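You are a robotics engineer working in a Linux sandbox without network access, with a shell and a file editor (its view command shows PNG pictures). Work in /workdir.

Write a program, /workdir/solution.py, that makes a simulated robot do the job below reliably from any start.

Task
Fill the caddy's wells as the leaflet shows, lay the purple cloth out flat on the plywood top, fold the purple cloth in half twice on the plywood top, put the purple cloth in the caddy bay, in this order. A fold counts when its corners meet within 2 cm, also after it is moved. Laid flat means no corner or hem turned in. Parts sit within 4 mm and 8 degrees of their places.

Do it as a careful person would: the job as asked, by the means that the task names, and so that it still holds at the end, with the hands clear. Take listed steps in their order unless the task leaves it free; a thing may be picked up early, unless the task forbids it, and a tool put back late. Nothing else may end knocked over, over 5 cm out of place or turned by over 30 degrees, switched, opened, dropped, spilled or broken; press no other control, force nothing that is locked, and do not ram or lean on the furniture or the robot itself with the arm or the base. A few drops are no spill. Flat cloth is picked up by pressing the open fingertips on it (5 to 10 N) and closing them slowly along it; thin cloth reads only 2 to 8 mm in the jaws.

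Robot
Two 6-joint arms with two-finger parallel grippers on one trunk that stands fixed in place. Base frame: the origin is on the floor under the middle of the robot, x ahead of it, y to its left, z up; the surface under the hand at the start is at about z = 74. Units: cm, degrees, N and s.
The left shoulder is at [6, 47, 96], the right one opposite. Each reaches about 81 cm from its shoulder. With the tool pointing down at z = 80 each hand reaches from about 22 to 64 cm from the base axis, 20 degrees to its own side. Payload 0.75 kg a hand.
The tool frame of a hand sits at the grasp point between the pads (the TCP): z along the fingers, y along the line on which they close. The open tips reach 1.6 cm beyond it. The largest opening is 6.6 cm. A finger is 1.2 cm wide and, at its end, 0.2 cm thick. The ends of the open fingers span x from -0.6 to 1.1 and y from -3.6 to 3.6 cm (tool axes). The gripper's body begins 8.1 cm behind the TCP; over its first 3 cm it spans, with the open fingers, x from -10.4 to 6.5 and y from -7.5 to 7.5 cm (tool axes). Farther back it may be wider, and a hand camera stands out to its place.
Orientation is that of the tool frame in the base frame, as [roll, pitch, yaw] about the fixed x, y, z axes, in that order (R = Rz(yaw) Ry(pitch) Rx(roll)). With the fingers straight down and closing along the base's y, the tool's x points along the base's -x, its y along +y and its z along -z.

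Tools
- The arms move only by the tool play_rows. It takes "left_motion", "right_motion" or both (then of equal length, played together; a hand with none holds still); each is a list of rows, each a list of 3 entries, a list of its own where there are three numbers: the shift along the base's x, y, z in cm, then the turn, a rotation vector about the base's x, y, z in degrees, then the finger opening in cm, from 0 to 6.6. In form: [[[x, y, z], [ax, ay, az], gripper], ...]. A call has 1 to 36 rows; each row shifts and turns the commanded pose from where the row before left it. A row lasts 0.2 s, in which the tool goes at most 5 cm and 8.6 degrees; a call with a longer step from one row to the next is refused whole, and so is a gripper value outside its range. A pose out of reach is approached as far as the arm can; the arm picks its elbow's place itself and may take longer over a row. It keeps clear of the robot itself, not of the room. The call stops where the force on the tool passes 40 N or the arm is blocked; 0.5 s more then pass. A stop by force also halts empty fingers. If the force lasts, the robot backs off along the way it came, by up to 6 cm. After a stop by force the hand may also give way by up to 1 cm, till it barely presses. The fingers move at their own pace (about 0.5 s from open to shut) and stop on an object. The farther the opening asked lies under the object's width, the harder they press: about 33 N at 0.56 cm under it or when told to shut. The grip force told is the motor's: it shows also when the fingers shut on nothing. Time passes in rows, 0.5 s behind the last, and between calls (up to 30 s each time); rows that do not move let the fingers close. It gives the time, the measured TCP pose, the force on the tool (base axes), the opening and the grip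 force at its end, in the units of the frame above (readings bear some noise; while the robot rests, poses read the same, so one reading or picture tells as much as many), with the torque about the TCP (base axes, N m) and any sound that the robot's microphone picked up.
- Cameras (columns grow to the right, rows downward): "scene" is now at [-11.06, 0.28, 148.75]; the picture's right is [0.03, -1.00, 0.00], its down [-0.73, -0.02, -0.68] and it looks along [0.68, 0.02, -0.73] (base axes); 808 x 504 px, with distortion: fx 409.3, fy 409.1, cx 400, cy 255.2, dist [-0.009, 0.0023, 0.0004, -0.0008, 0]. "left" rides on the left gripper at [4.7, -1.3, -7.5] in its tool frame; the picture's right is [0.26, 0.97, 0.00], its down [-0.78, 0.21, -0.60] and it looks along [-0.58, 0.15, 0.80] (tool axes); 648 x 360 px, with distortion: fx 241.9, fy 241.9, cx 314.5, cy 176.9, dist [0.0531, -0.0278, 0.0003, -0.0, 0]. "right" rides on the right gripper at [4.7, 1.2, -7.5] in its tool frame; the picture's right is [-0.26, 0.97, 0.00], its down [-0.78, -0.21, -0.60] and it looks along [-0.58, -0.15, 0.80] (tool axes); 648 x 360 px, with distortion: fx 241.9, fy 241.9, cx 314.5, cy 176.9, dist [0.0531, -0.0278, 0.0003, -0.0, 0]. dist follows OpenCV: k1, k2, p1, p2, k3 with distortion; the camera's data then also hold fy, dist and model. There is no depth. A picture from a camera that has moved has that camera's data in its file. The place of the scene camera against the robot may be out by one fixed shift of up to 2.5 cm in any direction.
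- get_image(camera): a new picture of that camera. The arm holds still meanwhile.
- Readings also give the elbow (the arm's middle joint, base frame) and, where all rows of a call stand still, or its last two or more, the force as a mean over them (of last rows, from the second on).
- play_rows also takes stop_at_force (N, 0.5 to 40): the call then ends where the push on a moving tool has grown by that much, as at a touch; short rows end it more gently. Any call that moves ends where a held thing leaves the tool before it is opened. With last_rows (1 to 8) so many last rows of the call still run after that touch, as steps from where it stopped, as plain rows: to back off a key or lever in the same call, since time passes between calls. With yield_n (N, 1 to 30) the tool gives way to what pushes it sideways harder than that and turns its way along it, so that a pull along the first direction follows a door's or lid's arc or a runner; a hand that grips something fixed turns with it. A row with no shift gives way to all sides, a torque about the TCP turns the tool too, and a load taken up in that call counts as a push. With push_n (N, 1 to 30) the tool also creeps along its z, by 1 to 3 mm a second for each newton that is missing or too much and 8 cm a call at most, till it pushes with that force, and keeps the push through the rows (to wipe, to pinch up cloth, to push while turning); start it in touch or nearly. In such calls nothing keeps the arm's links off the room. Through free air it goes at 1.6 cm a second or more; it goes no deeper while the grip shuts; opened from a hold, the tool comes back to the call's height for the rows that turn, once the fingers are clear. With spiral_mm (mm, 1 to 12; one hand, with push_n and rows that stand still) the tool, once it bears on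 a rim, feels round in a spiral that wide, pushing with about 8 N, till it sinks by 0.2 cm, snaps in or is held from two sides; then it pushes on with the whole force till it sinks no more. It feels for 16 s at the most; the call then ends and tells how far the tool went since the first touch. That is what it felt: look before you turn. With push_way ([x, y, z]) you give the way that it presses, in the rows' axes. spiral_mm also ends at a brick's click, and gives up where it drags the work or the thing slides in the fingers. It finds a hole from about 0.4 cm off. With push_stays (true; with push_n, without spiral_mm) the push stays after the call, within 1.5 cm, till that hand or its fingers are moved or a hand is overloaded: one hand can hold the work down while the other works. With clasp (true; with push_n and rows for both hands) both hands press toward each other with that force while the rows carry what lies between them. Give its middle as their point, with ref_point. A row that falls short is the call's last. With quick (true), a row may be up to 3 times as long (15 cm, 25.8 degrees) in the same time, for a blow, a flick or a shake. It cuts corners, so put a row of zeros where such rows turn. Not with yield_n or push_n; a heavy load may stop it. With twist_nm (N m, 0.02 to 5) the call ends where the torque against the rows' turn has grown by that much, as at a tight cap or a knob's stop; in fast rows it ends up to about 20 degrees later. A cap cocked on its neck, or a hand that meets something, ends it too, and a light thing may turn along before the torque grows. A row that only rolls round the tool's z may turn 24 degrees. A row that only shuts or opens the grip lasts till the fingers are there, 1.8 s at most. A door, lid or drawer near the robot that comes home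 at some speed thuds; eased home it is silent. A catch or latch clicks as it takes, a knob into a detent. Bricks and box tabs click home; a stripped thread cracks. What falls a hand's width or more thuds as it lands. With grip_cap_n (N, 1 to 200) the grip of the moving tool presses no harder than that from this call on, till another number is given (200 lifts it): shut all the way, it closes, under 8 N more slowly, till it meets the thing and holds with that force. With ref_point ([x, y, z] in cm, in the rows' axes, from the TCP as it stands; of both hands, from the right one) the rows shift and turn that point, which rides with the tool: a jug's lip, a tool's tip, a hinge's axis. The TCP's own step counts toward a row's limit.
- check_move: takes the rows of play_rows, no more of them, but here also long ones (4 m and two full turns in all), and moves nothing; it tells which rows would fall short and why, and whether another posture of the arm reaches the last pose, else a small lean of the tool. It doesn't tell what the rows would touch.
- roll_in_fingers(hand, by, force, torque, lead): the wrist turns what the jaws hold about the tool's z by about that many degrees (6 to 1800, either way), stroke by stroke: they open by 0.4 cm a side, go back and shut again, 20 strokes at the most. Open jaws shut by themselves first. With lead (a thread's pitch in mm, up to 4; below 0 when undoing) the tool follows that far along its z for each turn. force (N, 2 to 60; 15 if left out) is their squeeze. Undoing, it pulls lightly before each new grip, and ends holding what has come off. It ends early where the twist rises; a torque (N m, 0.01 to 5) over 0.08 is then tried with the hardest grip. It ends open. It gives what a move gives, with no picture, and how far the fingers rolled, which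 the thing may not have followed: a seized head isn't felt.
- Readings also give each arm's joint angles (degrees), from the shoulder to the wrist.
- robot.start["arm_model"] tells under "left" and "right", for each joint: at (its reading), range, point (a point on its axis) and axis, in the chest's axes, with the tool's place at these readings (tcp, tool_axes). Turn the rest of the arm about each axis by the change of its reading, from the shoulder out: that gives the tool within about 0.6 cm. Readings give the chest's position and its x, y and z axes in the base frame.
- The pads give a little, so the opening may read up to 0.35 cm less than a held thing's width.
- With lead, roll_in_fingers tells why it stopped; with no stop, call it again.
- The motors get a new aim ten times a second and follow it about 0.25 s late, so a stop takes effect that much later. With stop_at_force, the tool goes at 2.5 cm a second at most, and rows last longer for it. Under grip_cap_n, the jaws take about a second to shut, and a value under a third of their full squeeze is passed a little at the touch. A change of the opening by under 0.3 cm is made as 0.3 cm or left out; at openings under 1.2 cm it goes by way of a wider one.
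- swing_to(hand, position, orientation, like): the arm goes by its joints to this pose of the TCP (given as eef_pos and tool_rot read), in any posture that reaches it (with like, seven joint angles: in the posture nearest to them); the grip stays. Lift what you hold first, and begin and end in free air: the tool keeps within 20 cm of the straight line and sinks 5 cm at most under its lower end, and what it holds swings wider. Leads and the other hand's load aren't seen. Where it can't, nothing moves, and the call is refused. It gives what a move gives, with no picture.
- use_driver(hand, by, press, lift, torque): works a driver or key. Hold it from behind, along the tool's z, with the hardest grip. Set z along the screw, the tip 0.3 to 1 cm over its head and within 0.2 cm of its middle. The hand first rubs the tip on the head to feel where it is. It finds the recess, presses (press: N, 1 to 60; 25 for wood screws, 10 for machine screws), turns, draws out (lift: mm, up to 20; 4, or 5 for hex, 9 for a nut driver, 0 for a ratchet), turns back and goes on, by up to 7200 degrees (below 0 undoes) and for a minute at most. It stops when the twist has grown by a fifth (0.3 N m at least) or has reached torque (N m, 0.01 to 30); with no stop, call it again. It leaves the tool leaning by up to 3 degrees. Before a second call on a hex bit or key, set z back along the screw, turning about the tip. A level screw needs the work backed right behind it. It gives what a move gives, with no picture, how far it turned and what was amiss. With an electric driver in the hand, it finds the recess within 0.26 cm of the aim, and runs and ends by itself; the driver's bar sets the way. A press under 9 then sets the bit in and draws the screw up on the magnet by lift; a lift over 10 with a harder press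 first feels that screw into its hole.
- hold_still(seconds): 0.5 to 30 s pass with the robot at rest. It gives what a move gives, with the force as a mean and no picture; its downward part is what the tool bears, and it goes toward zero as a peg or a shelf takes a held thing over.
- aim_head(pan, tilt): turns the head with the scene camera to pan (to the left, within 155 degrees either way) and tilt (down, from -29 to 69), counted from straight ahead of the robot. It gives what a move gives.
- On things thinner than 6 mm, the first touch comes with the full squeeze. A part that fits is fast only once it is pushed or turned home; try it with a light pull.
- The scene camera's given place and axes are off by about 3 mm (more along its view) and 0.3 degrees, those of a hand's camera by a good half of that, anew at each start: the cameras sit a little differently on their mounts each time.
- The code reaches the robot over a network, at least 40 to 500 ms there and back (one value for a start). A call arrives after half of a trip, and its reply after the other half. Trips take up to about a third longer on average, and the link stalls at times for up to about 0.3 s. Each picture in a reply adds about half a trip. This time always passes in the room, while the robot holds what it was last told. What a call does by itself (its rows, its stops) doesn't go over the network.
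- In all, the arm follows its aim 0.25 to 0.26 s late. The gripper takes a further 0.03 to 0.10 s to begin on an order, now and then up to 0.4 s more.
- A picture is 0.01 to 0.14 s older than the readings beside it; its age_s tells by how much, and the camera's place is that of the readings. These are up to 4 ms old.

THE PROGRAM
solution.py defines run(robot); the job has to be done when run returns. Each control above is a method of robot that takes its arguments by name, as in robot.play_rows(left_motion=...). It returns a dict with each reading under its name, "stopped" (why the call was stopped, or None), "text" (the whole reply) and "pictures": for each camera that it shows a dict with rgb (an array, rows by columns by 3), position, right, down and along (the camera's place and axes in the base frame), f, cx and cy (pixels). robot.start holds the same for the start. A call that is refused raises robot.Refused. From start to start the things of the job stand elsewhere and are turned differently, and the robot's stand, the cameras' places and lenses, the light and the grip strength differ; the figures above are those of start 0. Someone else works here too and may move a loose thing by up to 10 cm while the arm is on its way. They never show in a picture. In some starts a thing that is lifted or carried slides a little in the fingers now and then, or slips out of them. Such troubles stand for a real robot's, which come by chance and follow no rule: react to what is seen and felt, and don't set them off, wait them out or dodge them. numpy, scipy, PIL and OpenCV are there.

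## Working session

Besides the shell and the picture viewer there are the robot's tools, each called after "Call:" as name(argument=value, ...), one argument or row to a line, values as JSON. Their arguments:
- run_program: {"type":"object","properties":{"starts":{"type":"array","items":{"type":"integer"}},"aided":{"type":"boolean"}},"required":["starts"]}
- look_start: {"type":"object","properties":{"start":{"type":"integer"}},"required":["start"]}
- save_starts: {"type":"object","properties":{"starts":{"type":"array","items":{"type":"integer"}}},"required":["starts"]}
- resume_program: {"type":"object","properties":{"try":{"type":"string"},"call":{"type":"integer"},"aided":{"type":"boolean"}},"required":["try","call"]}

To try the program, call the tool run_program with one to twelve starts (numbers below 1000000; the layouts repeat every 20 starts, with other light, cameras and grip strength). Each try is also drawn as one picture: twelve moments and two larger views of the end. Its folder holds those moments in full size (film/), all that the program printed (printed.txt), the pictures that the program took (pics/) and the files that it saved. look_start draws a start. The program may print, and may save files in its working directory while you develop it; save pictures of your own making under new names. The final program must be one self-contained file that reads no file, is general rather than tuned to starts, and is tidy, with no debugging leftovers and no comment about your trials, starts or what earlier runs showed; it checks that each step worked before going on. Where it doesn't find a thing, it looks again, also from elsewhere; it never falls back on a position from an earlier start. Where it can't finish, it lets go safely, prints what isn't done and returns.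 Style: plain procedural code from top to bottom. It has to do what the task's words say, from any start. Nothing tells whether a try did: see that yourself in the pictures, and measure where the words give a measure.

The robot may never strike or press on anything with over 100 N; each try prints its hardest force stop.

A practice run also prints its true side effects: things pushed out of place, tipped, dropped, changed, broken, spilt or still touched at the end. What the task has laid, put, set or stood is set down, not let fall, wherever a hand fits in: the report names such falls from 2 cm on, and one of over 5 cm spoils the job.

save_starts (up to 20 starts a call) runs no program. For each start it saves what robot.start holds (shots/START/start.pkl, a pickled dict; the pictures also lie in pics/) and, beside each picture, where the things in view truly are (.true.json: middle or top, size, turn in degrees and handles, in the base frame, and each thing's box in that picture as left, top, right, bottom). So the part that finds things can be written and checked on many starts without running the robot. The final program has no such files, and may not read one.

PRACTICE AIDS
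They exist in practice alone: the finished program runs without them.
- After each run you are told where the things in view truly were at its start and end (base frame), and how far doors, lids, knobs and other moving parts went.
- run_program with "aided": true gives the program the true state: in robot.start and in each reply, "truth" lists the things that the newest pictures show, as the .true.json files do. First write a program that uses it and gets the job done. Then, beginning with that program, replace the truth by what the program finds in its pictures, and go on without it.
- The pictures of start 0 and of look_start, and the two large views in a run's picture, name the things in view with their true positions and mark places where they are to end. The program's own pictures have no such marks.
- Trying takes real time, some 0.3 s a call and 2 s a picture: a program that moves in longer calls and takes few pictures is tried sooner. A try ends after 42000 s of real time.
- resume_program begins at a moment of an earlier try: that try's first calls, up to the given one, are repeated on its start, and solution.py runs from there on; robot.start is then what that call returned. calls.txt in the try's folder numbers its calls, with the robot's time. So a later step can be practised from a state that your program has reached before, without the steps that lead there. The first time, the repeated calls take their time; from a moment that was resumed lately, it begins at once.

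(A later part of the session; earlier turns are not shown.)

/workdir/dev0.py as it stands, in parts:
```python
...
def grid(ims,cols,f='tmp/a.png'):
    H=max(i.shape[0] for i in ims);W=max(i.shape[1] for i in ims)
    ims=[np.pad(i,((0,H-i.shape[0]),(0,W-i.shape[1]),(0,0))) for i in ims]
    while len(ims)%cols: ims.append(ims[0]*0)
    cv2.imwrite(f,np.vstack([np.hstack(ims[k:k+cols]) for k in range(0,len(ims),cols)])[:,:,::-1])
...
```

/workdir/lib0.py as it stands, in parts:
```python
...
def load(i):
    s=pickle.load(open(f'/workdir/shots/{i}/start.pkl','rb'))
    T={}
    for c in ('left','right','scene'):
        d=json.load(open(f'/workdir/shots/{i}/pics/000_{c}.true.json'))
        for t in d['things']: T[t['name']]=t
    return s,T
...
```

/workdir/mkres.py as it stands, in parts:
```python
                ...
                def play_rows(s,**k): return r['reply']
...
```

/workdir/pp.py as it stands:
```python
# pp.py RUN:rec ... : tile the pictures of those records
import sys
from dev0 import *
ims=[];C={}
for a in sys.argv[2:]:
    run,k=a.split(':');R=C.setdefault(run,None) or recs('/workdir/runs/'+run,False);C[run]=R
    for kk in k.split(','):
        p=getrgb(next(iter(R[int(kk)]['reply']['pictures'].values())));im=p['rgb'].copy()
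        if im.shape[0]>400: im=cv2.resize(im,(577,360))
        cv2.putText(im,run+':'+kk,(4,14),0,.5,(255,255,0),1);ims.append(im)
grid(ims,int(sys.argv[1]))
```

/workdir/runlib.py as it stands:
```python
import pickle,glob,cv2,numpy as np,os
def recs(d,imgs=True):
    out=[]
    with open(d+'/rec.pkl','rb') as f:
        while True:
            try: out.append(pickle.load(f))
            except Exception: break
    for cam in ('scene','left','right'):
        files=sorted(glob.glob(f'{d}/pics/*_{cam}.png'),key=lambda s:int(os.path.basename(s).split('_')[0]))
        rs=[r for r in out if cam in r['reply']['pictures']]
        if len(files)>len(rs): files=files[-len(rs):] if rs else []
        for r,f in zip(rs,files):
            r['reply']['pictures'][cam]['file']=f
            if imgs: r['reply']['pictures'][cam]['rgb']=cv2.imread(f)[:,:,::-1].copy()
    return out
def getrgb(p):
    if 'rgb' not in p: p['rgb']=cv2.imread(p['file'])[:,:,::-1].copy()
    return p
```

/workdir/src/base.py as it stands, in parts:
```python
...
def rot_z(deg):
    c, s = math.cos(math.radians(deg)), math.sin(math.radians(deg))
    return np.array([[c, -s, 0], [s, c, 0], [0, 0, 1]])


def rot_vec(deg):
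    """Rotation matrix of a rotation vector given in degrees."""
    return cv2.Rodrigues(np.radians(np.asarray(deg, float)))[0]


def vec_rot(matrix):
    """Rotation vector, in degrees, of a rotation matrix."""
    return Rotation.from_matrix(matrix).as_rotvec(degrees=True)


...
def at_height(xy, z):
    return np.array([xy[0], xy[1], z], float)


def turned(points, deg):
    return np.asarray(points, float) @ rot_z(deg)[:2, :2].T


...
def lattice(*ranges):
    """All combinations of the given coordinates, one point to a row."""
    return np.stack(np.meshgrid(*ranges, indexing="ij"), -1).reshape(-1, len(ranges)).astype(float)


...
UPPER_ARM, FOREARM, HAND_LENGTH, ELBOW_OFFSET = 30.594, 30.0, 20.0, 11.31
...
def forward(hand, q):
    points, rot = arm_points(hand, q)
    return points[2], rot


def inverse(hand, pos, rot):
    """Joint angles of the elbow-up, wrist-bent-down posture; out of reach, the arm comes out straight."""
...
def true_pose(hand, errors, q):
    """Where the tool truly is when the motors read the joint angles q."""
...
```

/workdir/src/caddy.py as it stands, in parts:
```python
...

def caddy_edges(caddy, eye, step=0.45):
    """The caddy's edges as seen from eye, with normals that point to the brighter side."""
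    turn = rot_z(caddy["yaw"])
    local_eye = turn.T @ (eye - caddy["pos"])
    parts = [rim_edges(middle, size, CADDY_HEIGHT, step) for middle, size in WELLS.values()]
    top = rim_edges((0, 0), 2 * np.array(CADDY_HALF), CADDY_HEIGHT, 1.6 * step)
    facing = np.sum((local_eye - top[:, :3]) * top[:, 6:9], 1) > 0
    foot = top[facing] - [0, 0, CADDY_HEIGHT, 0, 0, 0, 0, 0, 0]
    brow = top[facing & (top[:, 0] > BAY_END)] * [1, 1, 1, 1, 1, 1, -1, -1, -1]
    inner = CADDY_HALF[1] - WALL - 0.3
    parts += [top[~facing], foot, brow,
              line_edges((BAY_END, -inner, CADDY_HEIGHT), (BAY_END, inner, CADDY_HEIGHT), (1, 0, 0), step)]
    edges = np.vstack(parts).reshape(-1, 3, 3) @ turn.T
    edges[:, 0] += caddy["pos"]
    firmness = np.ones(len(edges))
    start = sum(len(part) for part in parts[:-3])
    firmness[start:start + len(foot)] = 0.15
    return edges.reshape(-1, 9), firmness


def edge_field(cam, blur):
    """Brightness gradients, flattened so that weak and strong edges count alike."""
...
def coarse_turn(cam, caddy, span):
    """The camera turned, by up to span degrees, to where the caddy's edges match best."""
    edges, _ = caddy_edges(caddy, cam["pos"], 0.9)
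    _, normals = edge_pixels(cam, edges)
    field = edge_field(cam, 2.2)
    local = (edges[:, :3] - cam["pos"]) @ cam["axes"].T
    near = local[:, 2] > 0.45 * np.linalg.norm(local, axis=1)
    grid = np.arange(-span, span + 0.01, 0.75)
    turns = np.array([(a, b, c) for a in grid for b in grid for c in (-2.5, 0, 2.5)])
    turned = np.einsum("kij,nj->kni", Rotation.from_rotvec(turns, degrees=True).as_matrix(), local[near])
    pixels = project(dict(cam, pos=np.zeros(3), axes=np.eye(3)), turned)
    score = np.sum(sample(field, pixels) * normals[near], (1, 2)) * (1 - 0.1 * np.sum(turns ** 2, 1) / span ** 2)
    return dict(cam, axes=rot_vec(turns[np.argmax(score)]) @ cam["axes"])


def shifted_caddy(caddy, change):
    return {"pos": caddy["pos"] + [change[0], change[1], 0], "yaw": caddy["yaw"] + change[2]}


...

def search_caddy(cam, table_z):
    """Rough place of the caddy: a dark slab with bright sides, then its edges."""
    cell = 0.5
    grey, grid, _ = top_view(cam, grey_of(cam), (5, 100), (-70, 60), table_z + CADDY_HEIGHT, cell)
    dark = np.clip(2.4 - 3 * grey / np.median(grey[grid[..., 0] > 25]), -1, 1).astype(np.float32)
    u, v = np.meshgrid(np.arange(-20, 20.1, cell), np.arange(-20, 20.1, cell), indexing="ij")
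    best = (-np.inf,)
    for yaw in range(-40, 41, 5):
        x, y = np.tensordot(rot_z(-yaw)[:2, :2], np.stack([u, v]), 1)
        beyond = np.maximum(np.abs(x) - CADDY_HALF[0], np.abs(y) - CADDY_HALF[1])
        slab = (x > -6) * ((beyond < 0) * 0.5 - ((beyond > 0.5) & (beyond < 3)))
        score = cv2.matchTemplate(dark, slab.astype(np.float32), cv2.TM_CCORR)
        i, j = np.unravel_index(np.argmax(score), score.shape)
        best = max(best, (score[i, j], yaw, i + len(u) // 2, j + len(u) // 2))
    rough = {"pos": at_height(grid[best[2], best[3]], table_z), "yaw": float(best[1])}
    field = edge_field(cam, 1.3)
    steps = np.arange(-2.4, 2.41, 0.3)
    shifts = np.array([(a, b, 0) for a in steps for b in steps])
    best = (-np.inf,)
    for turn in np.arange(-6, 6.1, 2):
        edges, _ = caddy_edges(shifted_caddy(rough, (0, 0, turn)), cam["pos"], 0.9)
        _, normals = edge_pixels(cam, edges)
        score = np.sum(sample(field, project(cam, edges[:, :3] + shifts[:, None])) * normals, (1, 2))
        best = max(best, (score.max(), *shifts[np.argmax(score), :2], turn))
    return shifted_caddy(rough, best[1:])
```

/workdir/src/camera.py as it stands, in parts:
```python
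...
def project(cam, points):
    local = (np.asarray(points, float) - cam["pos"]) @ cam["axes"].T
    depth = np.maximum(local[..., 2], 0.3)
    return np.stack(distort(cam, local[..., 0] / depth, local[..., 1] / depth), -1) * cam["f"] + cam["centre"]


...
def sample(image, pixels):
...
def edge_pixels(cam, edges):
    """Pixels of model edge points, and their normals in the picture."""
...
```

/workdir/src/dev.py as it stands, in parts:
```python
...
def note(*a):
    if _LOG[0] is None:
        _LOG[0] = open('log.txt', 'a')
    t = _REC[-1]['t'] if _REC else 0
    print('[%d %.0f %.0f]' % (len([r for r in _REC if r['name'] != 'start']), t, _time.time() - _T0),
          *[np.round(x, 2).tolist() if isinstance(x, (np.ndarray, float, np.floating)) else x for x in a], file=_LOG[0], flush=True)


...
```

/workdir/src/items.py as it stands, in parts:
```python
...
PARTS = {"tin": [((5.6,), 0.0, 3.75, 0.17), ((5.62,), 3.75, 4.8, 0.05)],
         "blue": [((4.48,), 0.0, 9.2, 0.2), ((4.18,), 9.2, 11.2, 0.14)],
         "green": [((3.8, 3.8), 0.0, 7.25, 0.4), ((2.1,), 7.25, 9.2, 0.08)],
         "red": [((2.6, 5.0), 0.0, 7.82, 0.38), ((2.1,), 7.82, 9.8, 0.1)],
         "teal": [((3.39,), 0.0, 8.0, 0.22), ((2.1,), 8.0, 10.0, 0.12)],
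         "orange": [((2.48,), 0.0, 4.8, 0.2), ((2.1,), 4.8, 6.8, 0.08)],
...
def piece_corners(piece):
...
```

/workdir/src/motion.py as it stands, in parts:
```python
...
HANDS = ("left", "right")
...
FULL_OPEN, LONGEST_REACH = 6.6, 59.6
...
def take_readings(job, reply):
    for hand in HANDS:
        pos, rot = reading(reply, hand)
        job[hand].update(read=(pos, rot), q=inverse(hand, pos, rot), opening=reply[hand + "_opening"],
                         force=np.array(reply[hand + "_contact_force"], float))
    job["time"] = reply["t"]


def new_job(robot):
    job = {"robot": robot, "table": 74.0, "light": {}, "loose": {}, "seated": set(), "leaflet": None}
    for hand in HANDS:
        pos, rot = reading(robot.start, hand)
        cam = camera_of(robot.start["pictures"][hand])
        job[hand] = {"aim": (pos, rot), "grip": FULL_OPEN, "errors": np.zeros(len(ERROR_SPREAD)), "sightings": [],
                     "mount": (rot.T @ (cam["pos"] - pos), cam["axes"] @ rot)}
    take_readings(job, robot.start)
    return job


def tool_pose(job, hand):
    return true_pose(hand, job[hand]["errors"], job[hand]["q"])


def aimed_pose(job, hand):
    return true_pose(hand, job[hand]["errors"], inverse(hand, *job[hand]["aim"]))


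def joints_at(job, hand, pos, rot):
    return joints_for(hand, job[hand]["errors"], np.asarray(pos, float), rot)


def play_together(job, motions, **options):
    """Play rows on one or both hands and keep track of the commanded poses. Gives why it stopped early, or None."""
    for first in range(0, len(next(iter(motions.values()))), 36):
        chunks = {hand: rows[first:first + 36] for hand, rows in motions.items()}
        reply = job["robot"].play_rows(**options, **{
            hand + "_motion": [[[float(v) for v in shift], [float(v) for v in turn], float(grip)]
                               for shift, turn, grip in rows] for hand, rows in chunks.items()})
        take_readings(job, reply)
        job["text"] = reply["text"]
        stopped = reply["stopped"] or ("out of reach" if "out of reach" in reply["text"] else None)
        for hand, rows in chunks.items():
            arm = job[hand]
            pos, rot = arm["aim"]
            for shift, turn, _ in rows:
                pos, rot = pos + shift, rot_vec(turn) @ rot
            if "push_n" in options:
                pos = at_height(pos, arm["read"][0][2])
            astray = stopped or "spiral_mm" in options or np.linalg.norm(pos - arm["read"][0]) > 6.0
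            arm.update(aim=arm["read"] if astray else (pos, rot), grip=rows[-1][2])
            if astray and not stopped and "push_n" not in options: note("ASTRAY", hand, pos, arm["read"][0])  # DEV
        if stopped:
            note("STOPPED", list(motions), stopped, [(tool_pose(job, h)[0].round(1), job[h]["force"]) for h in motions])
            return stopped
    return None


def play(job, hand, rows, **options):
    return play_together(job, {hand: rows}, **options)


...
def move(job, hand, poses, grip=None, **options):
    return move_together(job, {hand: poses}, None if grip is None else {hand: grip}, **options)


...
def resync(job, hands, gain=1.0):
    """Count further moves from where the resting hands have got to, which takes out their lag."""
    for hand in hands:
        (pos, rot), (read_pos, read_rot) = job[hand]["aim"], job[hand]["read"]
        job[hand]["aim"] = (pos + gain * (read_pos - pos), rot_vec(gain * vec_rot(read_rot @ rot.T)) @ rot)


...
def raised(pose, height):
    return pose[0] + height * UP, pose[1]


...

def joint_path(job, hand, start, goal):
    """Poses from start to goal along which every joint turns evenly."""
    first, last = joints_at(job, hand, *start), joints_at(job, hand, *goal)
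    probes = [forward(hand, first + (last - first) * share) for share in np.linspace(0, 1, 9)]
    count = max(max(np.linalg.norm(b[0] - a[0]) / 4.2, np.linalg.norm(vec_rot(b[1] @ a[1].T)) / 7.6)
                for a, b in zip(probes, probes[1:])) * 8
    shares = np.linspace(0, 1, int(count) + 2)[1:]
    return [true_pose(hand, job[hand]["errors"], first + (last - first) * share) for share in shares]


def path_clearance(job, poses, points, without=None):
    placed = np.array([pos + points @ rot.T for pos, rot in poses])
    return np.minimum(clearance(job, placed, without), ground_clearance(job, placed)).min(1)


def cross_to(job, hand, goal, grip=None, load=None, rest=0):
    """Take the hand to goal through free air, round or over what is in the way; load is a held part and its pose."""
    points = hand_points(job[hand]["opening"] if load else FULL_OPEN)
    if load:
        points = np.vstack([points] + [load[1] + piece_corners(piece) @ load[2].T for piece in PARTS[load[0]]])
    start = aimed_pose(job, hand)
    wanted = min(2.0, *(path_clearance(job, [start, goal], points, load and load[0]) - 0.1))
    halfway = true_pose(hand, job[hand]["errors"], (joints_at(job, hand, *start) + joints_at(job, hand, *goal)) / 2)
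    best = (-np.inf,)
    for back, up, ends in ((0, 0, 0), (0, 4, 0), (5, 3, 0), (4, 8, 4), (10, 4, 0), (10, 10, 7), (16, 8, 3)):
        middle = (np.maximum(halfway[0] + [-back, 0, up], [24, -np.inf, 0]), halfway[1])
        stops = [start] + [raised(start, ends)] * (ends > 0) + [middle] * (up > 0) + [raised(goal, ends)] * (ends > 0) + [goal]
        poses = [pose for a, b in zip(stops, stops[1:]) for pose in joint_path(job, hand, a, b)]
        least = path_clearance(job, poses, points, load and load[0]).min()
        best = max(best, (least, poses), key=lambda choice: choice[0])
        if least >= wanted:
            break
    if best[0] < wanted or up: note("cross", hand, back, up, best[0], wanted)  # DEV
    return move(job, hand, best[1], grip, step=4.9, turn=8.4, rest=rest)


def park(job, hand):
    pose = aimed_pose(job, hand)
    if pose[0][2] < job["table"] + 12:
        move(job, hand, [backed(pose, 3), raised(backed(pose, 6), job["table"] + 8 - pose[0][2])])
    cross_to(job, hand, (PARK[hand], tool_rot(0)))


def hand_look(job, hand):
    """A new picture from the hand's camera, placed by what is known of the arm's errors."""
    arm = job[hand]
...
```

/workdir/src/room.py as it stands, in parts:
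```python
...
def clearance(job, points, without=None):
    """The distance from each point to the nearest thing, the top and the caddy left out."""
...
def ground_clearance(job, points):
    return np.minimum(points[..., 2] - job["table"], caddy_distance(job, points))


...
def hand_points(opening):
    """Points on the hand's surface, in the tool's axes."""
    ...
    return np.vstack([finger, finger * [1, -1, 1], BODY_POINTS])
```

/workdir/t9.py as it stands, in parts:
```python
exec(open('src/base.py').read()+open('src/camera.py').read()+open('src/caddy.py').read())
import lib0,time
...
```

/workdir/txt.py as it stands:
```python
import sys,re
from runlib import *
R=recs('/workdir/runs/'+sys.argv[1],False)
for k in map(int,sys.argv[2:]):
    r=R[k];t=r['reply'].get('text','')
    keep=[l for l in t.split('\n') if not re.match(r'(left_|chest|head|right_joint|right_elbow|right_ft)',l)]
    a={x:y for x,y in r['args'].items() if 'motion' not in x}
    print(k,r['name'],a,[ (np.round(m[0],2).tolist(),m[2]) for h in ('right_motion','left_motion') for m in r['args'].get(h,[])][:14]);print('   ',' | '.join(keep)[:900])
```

```bash
cd /workdir && python3 txt.py 021_start15 89 90 92 | cut -c1-900; python3 pp.py 2 021_start15:88,91,93,95; python3 - <<'E'
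from dev0 import *
R=recs('runs/021_start15',False)
for k in range(86,99):
    r=R[k];T={t['name']:t for t in r['reply'].get('truth',[])}
    print(k,r['name'],r['t'],r['reply'].get('right_eef_pos'),r['reply'].get('right_opening'),{n[:6]:T[n].get('centre') for n in T if n in('care kit caddy','pocket lube can','tyre sealant bottle','chrome polish bottle')})
print(R[91]['reply']['truth'][:2])
E
```

```text
89 play_rows {} [([0.0, 0.0, 0.0], 5.48), ([0.0, 0.0, 0.0], 5.48)]
    t: 170.3 | right_eef_pos: [48.28, -15.31, 80.74] | right_tool_rot: [-177.2, 2.6, -146.5] | right_contact_force: [0.6, 0.3, 3.8] | right_mean force: [3.63, 2.08, 4.37] | right_opening: 5.48 | right_gripper_force: 0.2 | right joints allow a turn about the tool's z of: [170.0, -180.0]
90 play_rows {} [([-0.61, 0.19, 1.82], 5.48), ([-0.01, -0.02, 1.78], 5.48), ([-0.01, -0.02, 1.78], 5.48), ([-0.01, -0.02, 1.78], 5.48), ([0.0, 0.0, 0.0], 5.48)]
    t: 171.9 | right_eef_pos: [47.3, -15.63, 85.88] | right_tool_rot: [-176.8, -0.8, -145.8] | right_contact_force: [1.6, 1.3, -7.2] | right_opening: 5.48 | right_gripper_force: 0.4 | right joints allow a turn about the tool's z of: [170.0, -180.0]
92 play_rows {} [([1.56, -3.52, 0.06], 6.6), ([1.26, -3.59, 0.05], 6.6), ([0.94, -3.64, 0.04], 6.6), ([0.63, -3.65, 0.02], 6.6), ([0.33, -3.64, 0.01], 6.6), ([0.02, -3.6, -0.0], 6.6), ([-0.27, -3.54, -0.02], 6.6), ([-0.56, -3.45, -0.03], 6.6), ([-0.83, -3.33, -0.04], 6.6), ([-1.09, -3.2, -0.06], 6.6), ([0.0, 0.0, 0.0], 6.6)]
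    t: 176.5 | right_eef_pos: [49.52, -49.71, 87.06] | right_tool_rot: [-178.3, 1.2, 141.4] | right_contact_force: [13.7, 0.7, -2.4] | right_opening: 6.57 | right_gripper_force: 0.9 | right joints allow a turn about the tool's z of: [130.0, -210.0]
86 get_image 149.6 None None {'pocket': [48.4, -16.5, 82.9], 'tyre s': [49.7, -50.3, 78.6], 'chrome': [44.2, -39.8, 78.9], 'care k': [35.3, -15.7, 75.5]}
87 play_rows 168.9 [48.87, -15.52, 81.21] 4.36 {'pocket': [48.5, -16.5, 80.0], 'tyre s': [49.7, -50.3, 78.6], 'chrome': [44.2, -39.8, 78.9], 'care k': [35.3, -15.7, 75.5]}
88 get_image 168.9 None None {'pocket': [48.5, -16.5, 80.0], 'tyre s': [49.7, -50.3, 78.6], 'chrome': [44.2, -39.8, 78.9], 'care k': [35.3, -15.7, 75.5]}
89 play_rows 170.3 [48.28, -15.31, 80.74] 5.48 {'pocket': [48.5, -16.5, 80.0], 'tyre s': [49.7, -50.3, 78.6], 'chrome': [44.2, -39.8, 78.9], 'care k': [35.3, -15.7, 75.5]}
90 play_rows 171.9 [47.3, -15.63, 85.88] 5.48 {'pocket': [48.4, -16.6, 80.0], 'tyre s': [49.7, -50.3, 78.6], 'chrome': [44.2, -39.8, 78.9], 'care k': [35.3, -15.7, 75.5]}
91 get_image 171.9 None None {'pocket': [48.4, -16.6, 80.0], 'tyre s': [49.7, -50.3, 78.6], 'chrome': [44.2, -39.8, 78.9], 'care k': [35.3, -15.7, 75.5]}
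92 play_rows 176.5 [49.52, -49.71, 87.06] 6.57 {'pocket': [52.6, -48.7, 80.3], 'tyre s': [46.0, -57.8, 78.6], 'chrome': [38.9, -50.6, 78.9], 'care k': [44.7, -37.6, 75.5]}
93 get_image 176.5 None None {'pocket': [52.6, -48.7, 80.3], 'tyre s': [46.0, -57.8, 78.6], 'chrome': [38.9, -50.6, 78.9], 'care k': [44.7, -37.6, 75.5]}
94 play_rows 179.8 [30.11, -22.66, 104.71] 6.57 {'pocket': [52.8, -48.0, 80.0], 'tyre s': [46.0, -57.8, 78.6], 'chrome': [38.9, -50.6, 78.9], 'care k': [44.7, -37.6, 75.5]}
95 get_image 179.8 None None {'pocket': [52.8, -48.0, 80.0], 'tyre s': [46.0, -57.8, 78.6], 'chrome': [38.9, -50.6, 78.9], 'care k': [44.7, -37.6, 75.5]}
96 play_rows 182.9 [29.54, -56.49, 105.16] 6.57 {'pocket': [52.8, -48.0, 80.0], 'tyre s': [46.0, -57.8, 78.6], 'chrome': [38.9, -50.6, 78.9], 'care k': [44.7, -37.6, 75.5]}
97 get_image 182.9 None None {'pocket': [52.8, -48.0, 80.0], 'tyre s': [46.0, -57.8, 78.6], 'chrome': [38.9, -50.6, 78.9], 'care k': [44.7, -37.6, 75.5]}
98 get_image 182.9 None None {'pocket': [52.8, -48.0, 80.0], 'tyre s': [46.0, -57.8, 78.6], 'chrome': [38.9, -50.6, 78.9], 'care k': [44.7, -37.6, 75.5]}
[{'name': 'wax tin', 'centre': [48.2, -9.3, 76.8], 'size': [5.7, 5.7, 4.8], 'yaw': 33.0, 'tilt': 0, 'foot_top_z': [74.4, 79.2]}, {'name': 'pocket lube can', 'centre': [48.4, -16.6, 80.0], 'size': [4.5, 4.5, 11.2], 'yaw': -164.0, 'tilt': 1, 'foot_top_z': [74.4, 85.7]}]
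```

View /workdir/tmp/a.png

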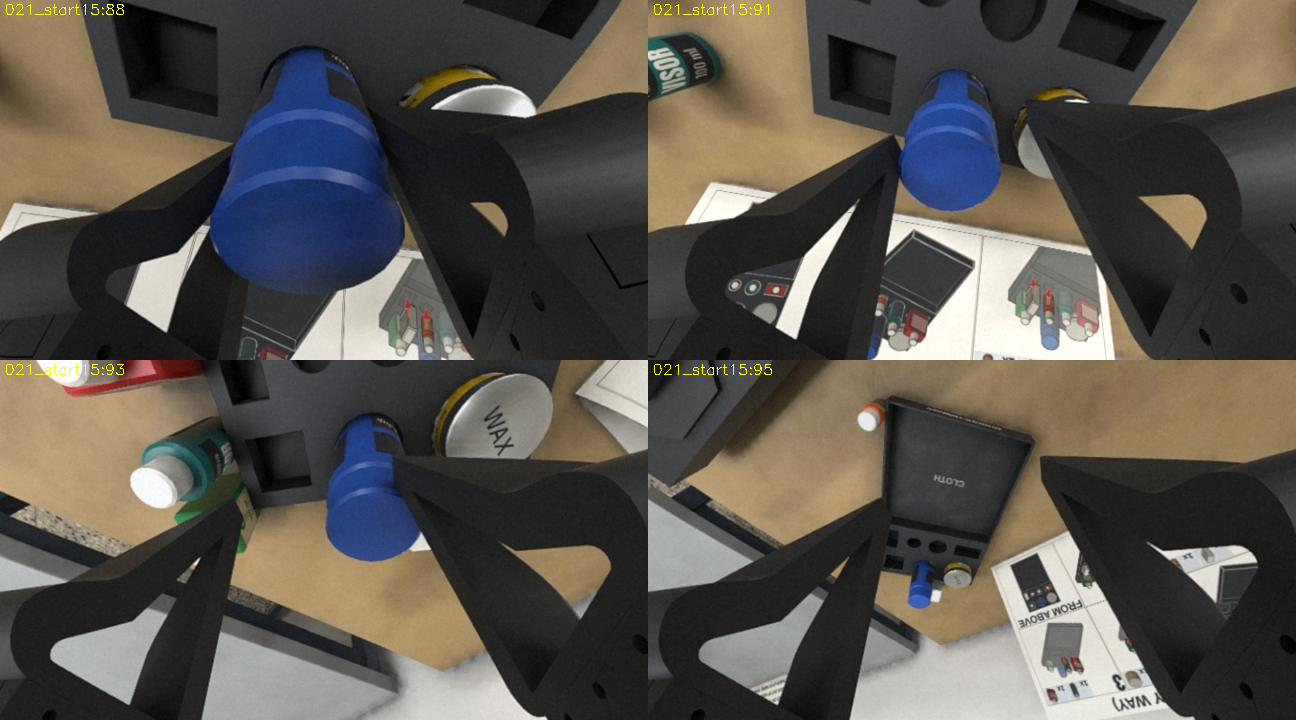

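```bash
cd /workdir && cp -r src tmp/src_v1 && python3 - <<'E'
import re
s=open('src/motion.py').read()
a=s.index('def play_together');b=s.index('def play(job')
s=s[:a]+'''def joint_lead(q, slack):
    """How far beyond q the joints must be told to go, against their load and their friction; slack is the way each last turned."""
    dip, roll, bend = np.radians([q[1] + q[2] - 90, q[3], q[4]])
    on_elbow = 1.2 * np.cos(dip) + 0.23 * (np.cos(dip) * np.cos(bend) - np.sin(dip) * np.sin(bend) * np.cos(roll))
    on_shoulder = 0.68 * math.sin(math.radians(q[1] + ELBOW_OFFSET)) + on_elbow / 3
    return slack * [0.12, 0.12 + 0.72 * abs(on_shoulder), 0.32, 0.1, 0.15, 0.15] - [0, 1.3 * on_shoulder, 0.39 * on_elbow, 0, 0, 0]


def forget_command(job, hand):
    """Take the arm to be told to stay where it is, as it is after a stop."""
    arm, slack = job[hand], np.array([0.0, 1, 1, 0, 0, 0])
    arm.update(aim=arm["read"], slack=slack, lead=joint_lead(arm["q"], slack))


def led_rows(arm, hand, rows, brace):
    """The rows to send so that the arm follows the given ones, each with the arm's state after it.

    With brace, a first row takes up the joints' friction for the move that follows."""
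    aims = [arm["aim"]]
    for shift, turn, _ in rows:
        aims.append((aims[-1][0] + shift, rot_vec(turn) @ aims[-1][1]))
    joints = np.array([inverse(hand, *aim) for aim in aims])
    steps = [(k + 1, joints[k + 1] - joints[k], row[2]) for k, row in enumerate(rows)]
    slack, lead = arm["slack"], arm["lead"]
    command = forward(hand, joints[0] + lead)
    sent = []
    for k, turning, grip in [(0, *steps[0][1:])] * brace + steps:
        slack = np.clip(slack + turning / 0.05, -1, 1)
        lacking = joint_lead(joints[k], slack) - lead if np.abs(turning).max() > 1e-6 or k < len(rows) * brace else 0.0
        for share in (1.0, 0.6, 0.3, 0.0):
            pos, rot = forward(hand, joints[k] + lead + share * lacking)
            shift, turn = pos - command[0], vec_rot(rot @ command[1].T)
            excess = max(np.linalg.norm(shift) / 4.97, np.linalg.norm(turn) / 8.55, 1.0)
            if excess == 1.0:
                break
        lead, command = lead + share * lacking, (pos, rot)
        sent.append(([(shift / excess).round(4).tolist(), (turn / excess).round(4).tolist(), float(grip)],
                     {"aim": aims[k], "slack": slack, "lead": lead, "grip": grip}))
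    return sent


def play_together(job, motions, **options):
    """Play rows on one or both hands and keep track of where they are aimed. Gives why it stopped early, or None."""
    brace = any(np.any(rows[0][0]) or np.any(rows[0][1]) for rows in motions.values())
    sent = {hand: led_rows(job[hand], hand, rows, brace) for hand, rows in motions.items()}
    for first in range(0, len(next(iter(sent.values()))), 36):
        chunks = {hand: steps[first:first + 36] for hand, steps in sent.items()}
        reply = job["robot"].play_rows(**options, **{hand + "_motion": [row for row, _ in steps] for hand, steps in chunks.items()})
        take_readings(job, reply)
        job["text"] = reply["text"]  # DEV
        stopped = reply["stopped"] or ("out of reach" if "out of reach" in reply["text"] else None)
        for hand, steps in chunks.items():
            arm = job[hand]
            arm.update(steps[-1][1])
            if "push_n" in options:
                arm["aim"] = (at_height(arm["aim"][0], arm["read"][0][2]), arm["aim"][1])
            if stopped or np.linalg.norm(arm["aim"][0] - arm["read"][0]) > 6.0:
                if not stopped: note("ASTRAY", hand, arm["aim"][0], arm["read"][0])  # DEV
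                forget_command(job, hand)
        if stopped:
            note("STOPPED", list(motions), stopped[:90], [(tool_pose(job, h)[0].round(1), job[h]["force"]) for h in motions])
            return stopped
    return None


'''+s[b:]
s=s.replace('''        job[hand] = {"aim": (pos, rot), "grip": FULL_OPEN, "errors"''','''        job[hand] = {"grip": FULL_OPEN, "errors"''')
s=s.replace('''    take_readings(job, robot.start)
    return job''','''    take_readings(job, robot.start)
    for hand in HANDS:
        forget_command(job, hand)
    return job''')
s=s.replace('''def joint_path(job''','''def run_up(job, hand, pose, onward):
    """A pose short of this one, from which every joint arrives turning the way that it will go on."""
    q = joints_at(job, hand, *pose)
    way = joints_at(job, hand, *onward) - q
    return true_pose(hand, job[hand]["errors"], q - np.where(way > -0.05, 1, -1) * np.maximum(np.abs(way), 0.4))


def withdraw(job, hand, poses, step=2.5):
    """Take the hand out into free air, and make sure that it has got there."""
    move(job, hand, poses, step=step, rest=2)
    short = np.linalg.norm(aimed_pose(job, hand)[0] - tool_pose(job, hand)[0])
    note("withdrawn", tool_pose(job, hand)[0] - aimed_pose(job, hand)[0])
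    resync(job, [hand])
    if short > 0.6:
        move(job, hand, poses[-1:], rest=1)


def joint_path(job''')
a=s.index('def path_clearance');b=s.index('def park')
s=s[:a]+'''def path_clearance(job, poses, points, without=None):
    placed = np.array([pos + points @ rot.T for pos, rot in poses])
    return np.minimum(clearance(job, placed, without), ground_clearance(job, placed)).min(1)


def path_margin(job, poses, points, without):
    """By how much a path keeps its distance from things: 2 cm, or less near its ends if they lie nearer."""
    poses = poses[:1] + [pose for a, b in zip(poses, poses[1:]) for pose in (((a[0] + b[0]) / 2, a[1]), b)]
    room = path_clearance(job, poses, points, without)
    places = np.array([pos for pos, _ in poses])
    wanted = [room[end] + 0.15 * np.linalg.norm(places - places[end], axis=1) for end in (0, -1)]
    return np.min(room + 0.15 - np.minimum(np.minimum(*wanted), 2.0))


def cross_to(job, hand, goal, grip=None, load=None, rest=0):
    """Take the hand to goal through free air, round or over what is in the way; load is a held part and its pose."""
    points = hand_points(job[hand]["opening"] if load else FULL_OPEN)
    if load:
        points = np.vstack([points] + [load[1] + piece_corners(piece) @ load[2].T for piece in PARTS[load[0]]])
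    start = aimed_pose(job, hand)
    halfway = true_pose(hand, job[hand]["errors"], (joints_at(job, hand, *start) + joints_at(job, hand, *goal)) / 2)
    best = (-np.inf,)
    for back, up, ends in ((0, 0, 0), (0, 2, 0), (0, 3, 2), (5, 3, 0), (4, 8, 4), (10, 4, 0), (10, 10, 7), (16, 8, 3)):
        middle = (np.maximum(halfway[0] + [-back, 0, up], [24, -np.inf, 0]), halfway[1])
        stops = [start] + [raised(start, ends)] * (ends > 0) + [middle] * (up > 0) + [raised(goal, ends)] * (ends > 0) + [goal]
        poses = [pose for a, b in zip(stops, stops[1:]) for pose in joint_path(job, hand, a, b)]
        margin = path_margin(job, [start] + poses, points, load and load[0]) - 0.01 * (back + up + ends)
        best = max(best, (margin, poses), key=lambda choice: choice[0])
        if margin > -0.05:
            break
    if up: note("cross", hand, back, up, best[0])  # DEV
    return move(job, hand, best[1], grip, step=4.8, turn=8.3, rest=rest)


'''+s[b:]
open('src/motion.py','w').write(s)

s=open('src/caddy.py').read()
s=s.replace('''def caddy_edges(caddy, eye, step=0.45):
    """The caddy's edges as seen from eye, with normals that point to the brighter side."""
    turn = rot_z(caddy["yaw"])
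    local_eye = turn.T @ (eye - caddy["pos"])
''','''def caddy_edges(caddy, eye, spacing=1.0):
    """The caddy's edges as seen from eye, with normals that point to the brighter side."""
    turn = rot_z(caddy["yaw"])
    local_eye = turn.T @ (eye - caddy["pos"])
    step = spacing * min(max(0.02 * local_eye[2] - 0.05, 0.2), 0.45)
''')
s=s.replace('caddy_edges(caddy, cam["pos"], 0.9)','caddy_edges(caddy, cam["pos"], 2)')
a=s.index('    rough = {"pos"')
s=s[:a]+'''    return nudged_caddy(cam, {"pos": at_height(grid[best[2], best[3]], table_z), "yaw": float(best[1])}, 2.4, 1.3)
'''
s=s.replace('''def search_caddy(''','''def nudged_caddy(cam, caddy, span, blur):
    """The caddy shifted, by up to span cm, and turned a little, to where its edges match best."""
    field = edge_field(cam, blur)
    steps = np.linspace(-span, span, 17)
    shifts = lattice(steps, steps, [0])
    best = (-np.inf,)
    for turn in np.linspace(-2.5, 2.5, 7) * span:
        edges, _ = caddy_edges(shifted_caddy(caddy, (0, 0, turn)), cam["pos"], 2)
        edges = edges[(edges[:, :3] - cam["pos"]) @ cam["axes"][2] > 3]
        _, normals = edge_pixels(cam, edges)
        score = np.sum(sample(field, project(cam, edges[:, :3] + shifts[:, None])) * normals, (1, 2))
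        best = max(best, (score.max(), *shifts[np.argmax(score), :2], turn))
    return shifted_caddy(caddy, best[1:])


def search_caddy(''')
open('src/caddy.py','w').write(s)
E
cat src/colours.py fake3.py; python3 txt.py 019_start1 150 151 152 153 | cut -c1-700
```

```text
# ----------------------------------------------------------------- colours

# Tints are red and blue against green, as logarithms, counted from grey; a hue is the tint's direction.
WOOD_TINT = np.array([0.17, -0.30], np.float32)
WOOD, DARK, GREY, PALE, UNSEEN, PURPLE = range(6)
HUES = {"blue": (100, 157, 0.3), "teal": (157, 199, 0.3), "green": (199, 255, 0.3),
        "tin": (255, 292, 0.6), "orange": (292, 327, 0.6), "red": (327, 380, 0.5)}
COLOUR = {name: PURPLE + 1 + k for k, name in enumerate(HUES)}


def tints(cam, neutral):
    rgb = cv2.GaussianBlur(cam["rgb"].astype(np.float32), (0, 0), 0.7) + 4
    return np.log(rgb[..., [0, 2]] / rgb[..., 1:2]) - neutral


def grey_of(cam):
    return cv2.GaussianBlur(cam["rgb"].astype(np.float32).mean(2), (0, 0), 0.6)


def light_of(cam, points):
    """The camera's colour cast and the top's brightness, read from the wood at these points; None if too few show it."""
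    pixels = project(cam, points)
    pixels = pixels[visible(cam, pixels) & ((points - cam["pos"]) @ cam["axes"][2] > 3)]
    if len(pixels) < 60:
        return None
    values, levels = sample(tints(cam, WOOD_TINT), pixels), sample(grey_of(cam), pixels)
    near = (np.linalg.norm(values, axis=1) < 0.28) & (levels > 0.6 * np.percentile(levels, 80))
    return (np.median(values[near], 0), float(np.median(levels[near]))) if near.sum() >= 40 else None


def colour_classes(cam):
    """Each pixel as wood, dark, grey, pale, purple, or the colour of one of the parts."""
    cast, level = cam["light"]
    tint, brightness = tints(cam, cast), grey_of(cam) / level
    hue = np.degrees(np.arctan2(tint[..., 1], tint[..., 0]))
    strength = np.linalg.norm(tint, axis=2)
    classes = np.where(tint @ WOOD_TINT > 0.55 * WOOD_TINT @ WOOD_TINT, WOOD, PALE).astype(np.uint8)
    classes[(brightness < 0.85) & (classes == PALE)] = GREY
    classes[(brightness < 0.25) | ((brightness < 0.42) & (classes == GREY))] = DARK
    classes[(hue > 20) & (hue < 100) & (strength > 0.3) & (brightness > 0.15)] = PURPLE
    for name, (first, last, least) in HUES.items():
        classes[((hue - first) % 360 < last - first) & (strength > least) & (brightness > 0.12)] = COLOUR[name]
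    if "hidden" in cam:
        classes[cam["hidden"] > 0] = UNSEEN
    return classes
# dry run with vision results patched to succeed (exercises the fill code paths)
import sys,os,numpy as np,lib0
src=open('/workdir/fake.py').read().replace("G['run'](Fake())","")
exec(src)
s0,T=lib0.load(1)
def gi(s,camera):
    if camera=='scene':
        r=s.pics['scene'][0];getrgb(r['pictures']['scene']);return r
    p=dict(s.start['pictures'][camera]);p0,r0=G['reading'](s.start,camera);p1,r1=s.pose[camera]
    p['position']=p1+r1@r0.T@(np.array(p['position'])-p0)
    for k in ('right','down','along'): p[k]=r1@r0.T@np.array(p[k])
    return dict(pictures={camera:p},t=s.t)
Fake.get_image=gi
W=[0]
_rep=Fake.rep
def rep(s):
    d=_rep(s)
    if s.g['right']==0: d['right_opening']=W[0]
    return d
Fake.rep=rep
def wrapf(n,post):
    f=G[n]
    def g(*a,**k): return post(f(*a,**k),*a,**k)
    G[n]=g
def sp(r,job,cams,names):
    for k,n in {v:k for k,v in G['_NAMES'].items()}.items():
        if n in names: job['loose'][n]=(G['at_height'](T[k]['centre'],74),G['rot_z'](T[k]['yaw']+90))
wrapf('search_parts',sp)
wrapf('refine_part',lambda r,job,cam,name,pos,rot,d:(pos,rot))
def cal(r,job,hand): job['light'][hand]=job['light']['scene'];return True
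wrapf('calibrate',cal)
def ap(r,*a):
    if r: W[0]=r['width']
    return r
wrapf('approach_part',ap)
wrapf('is_seated',lambda r,*a:True)
wrapf('lower_part',lambda r,*a:True)
G['run'](Fake())Traceback (most recent call last):
  File "/workdir/txt.py", line 5, in <module>
    r=R[k];t=r['reply'].get('text','')
      ~^^^
IndexError: list index out of range
```

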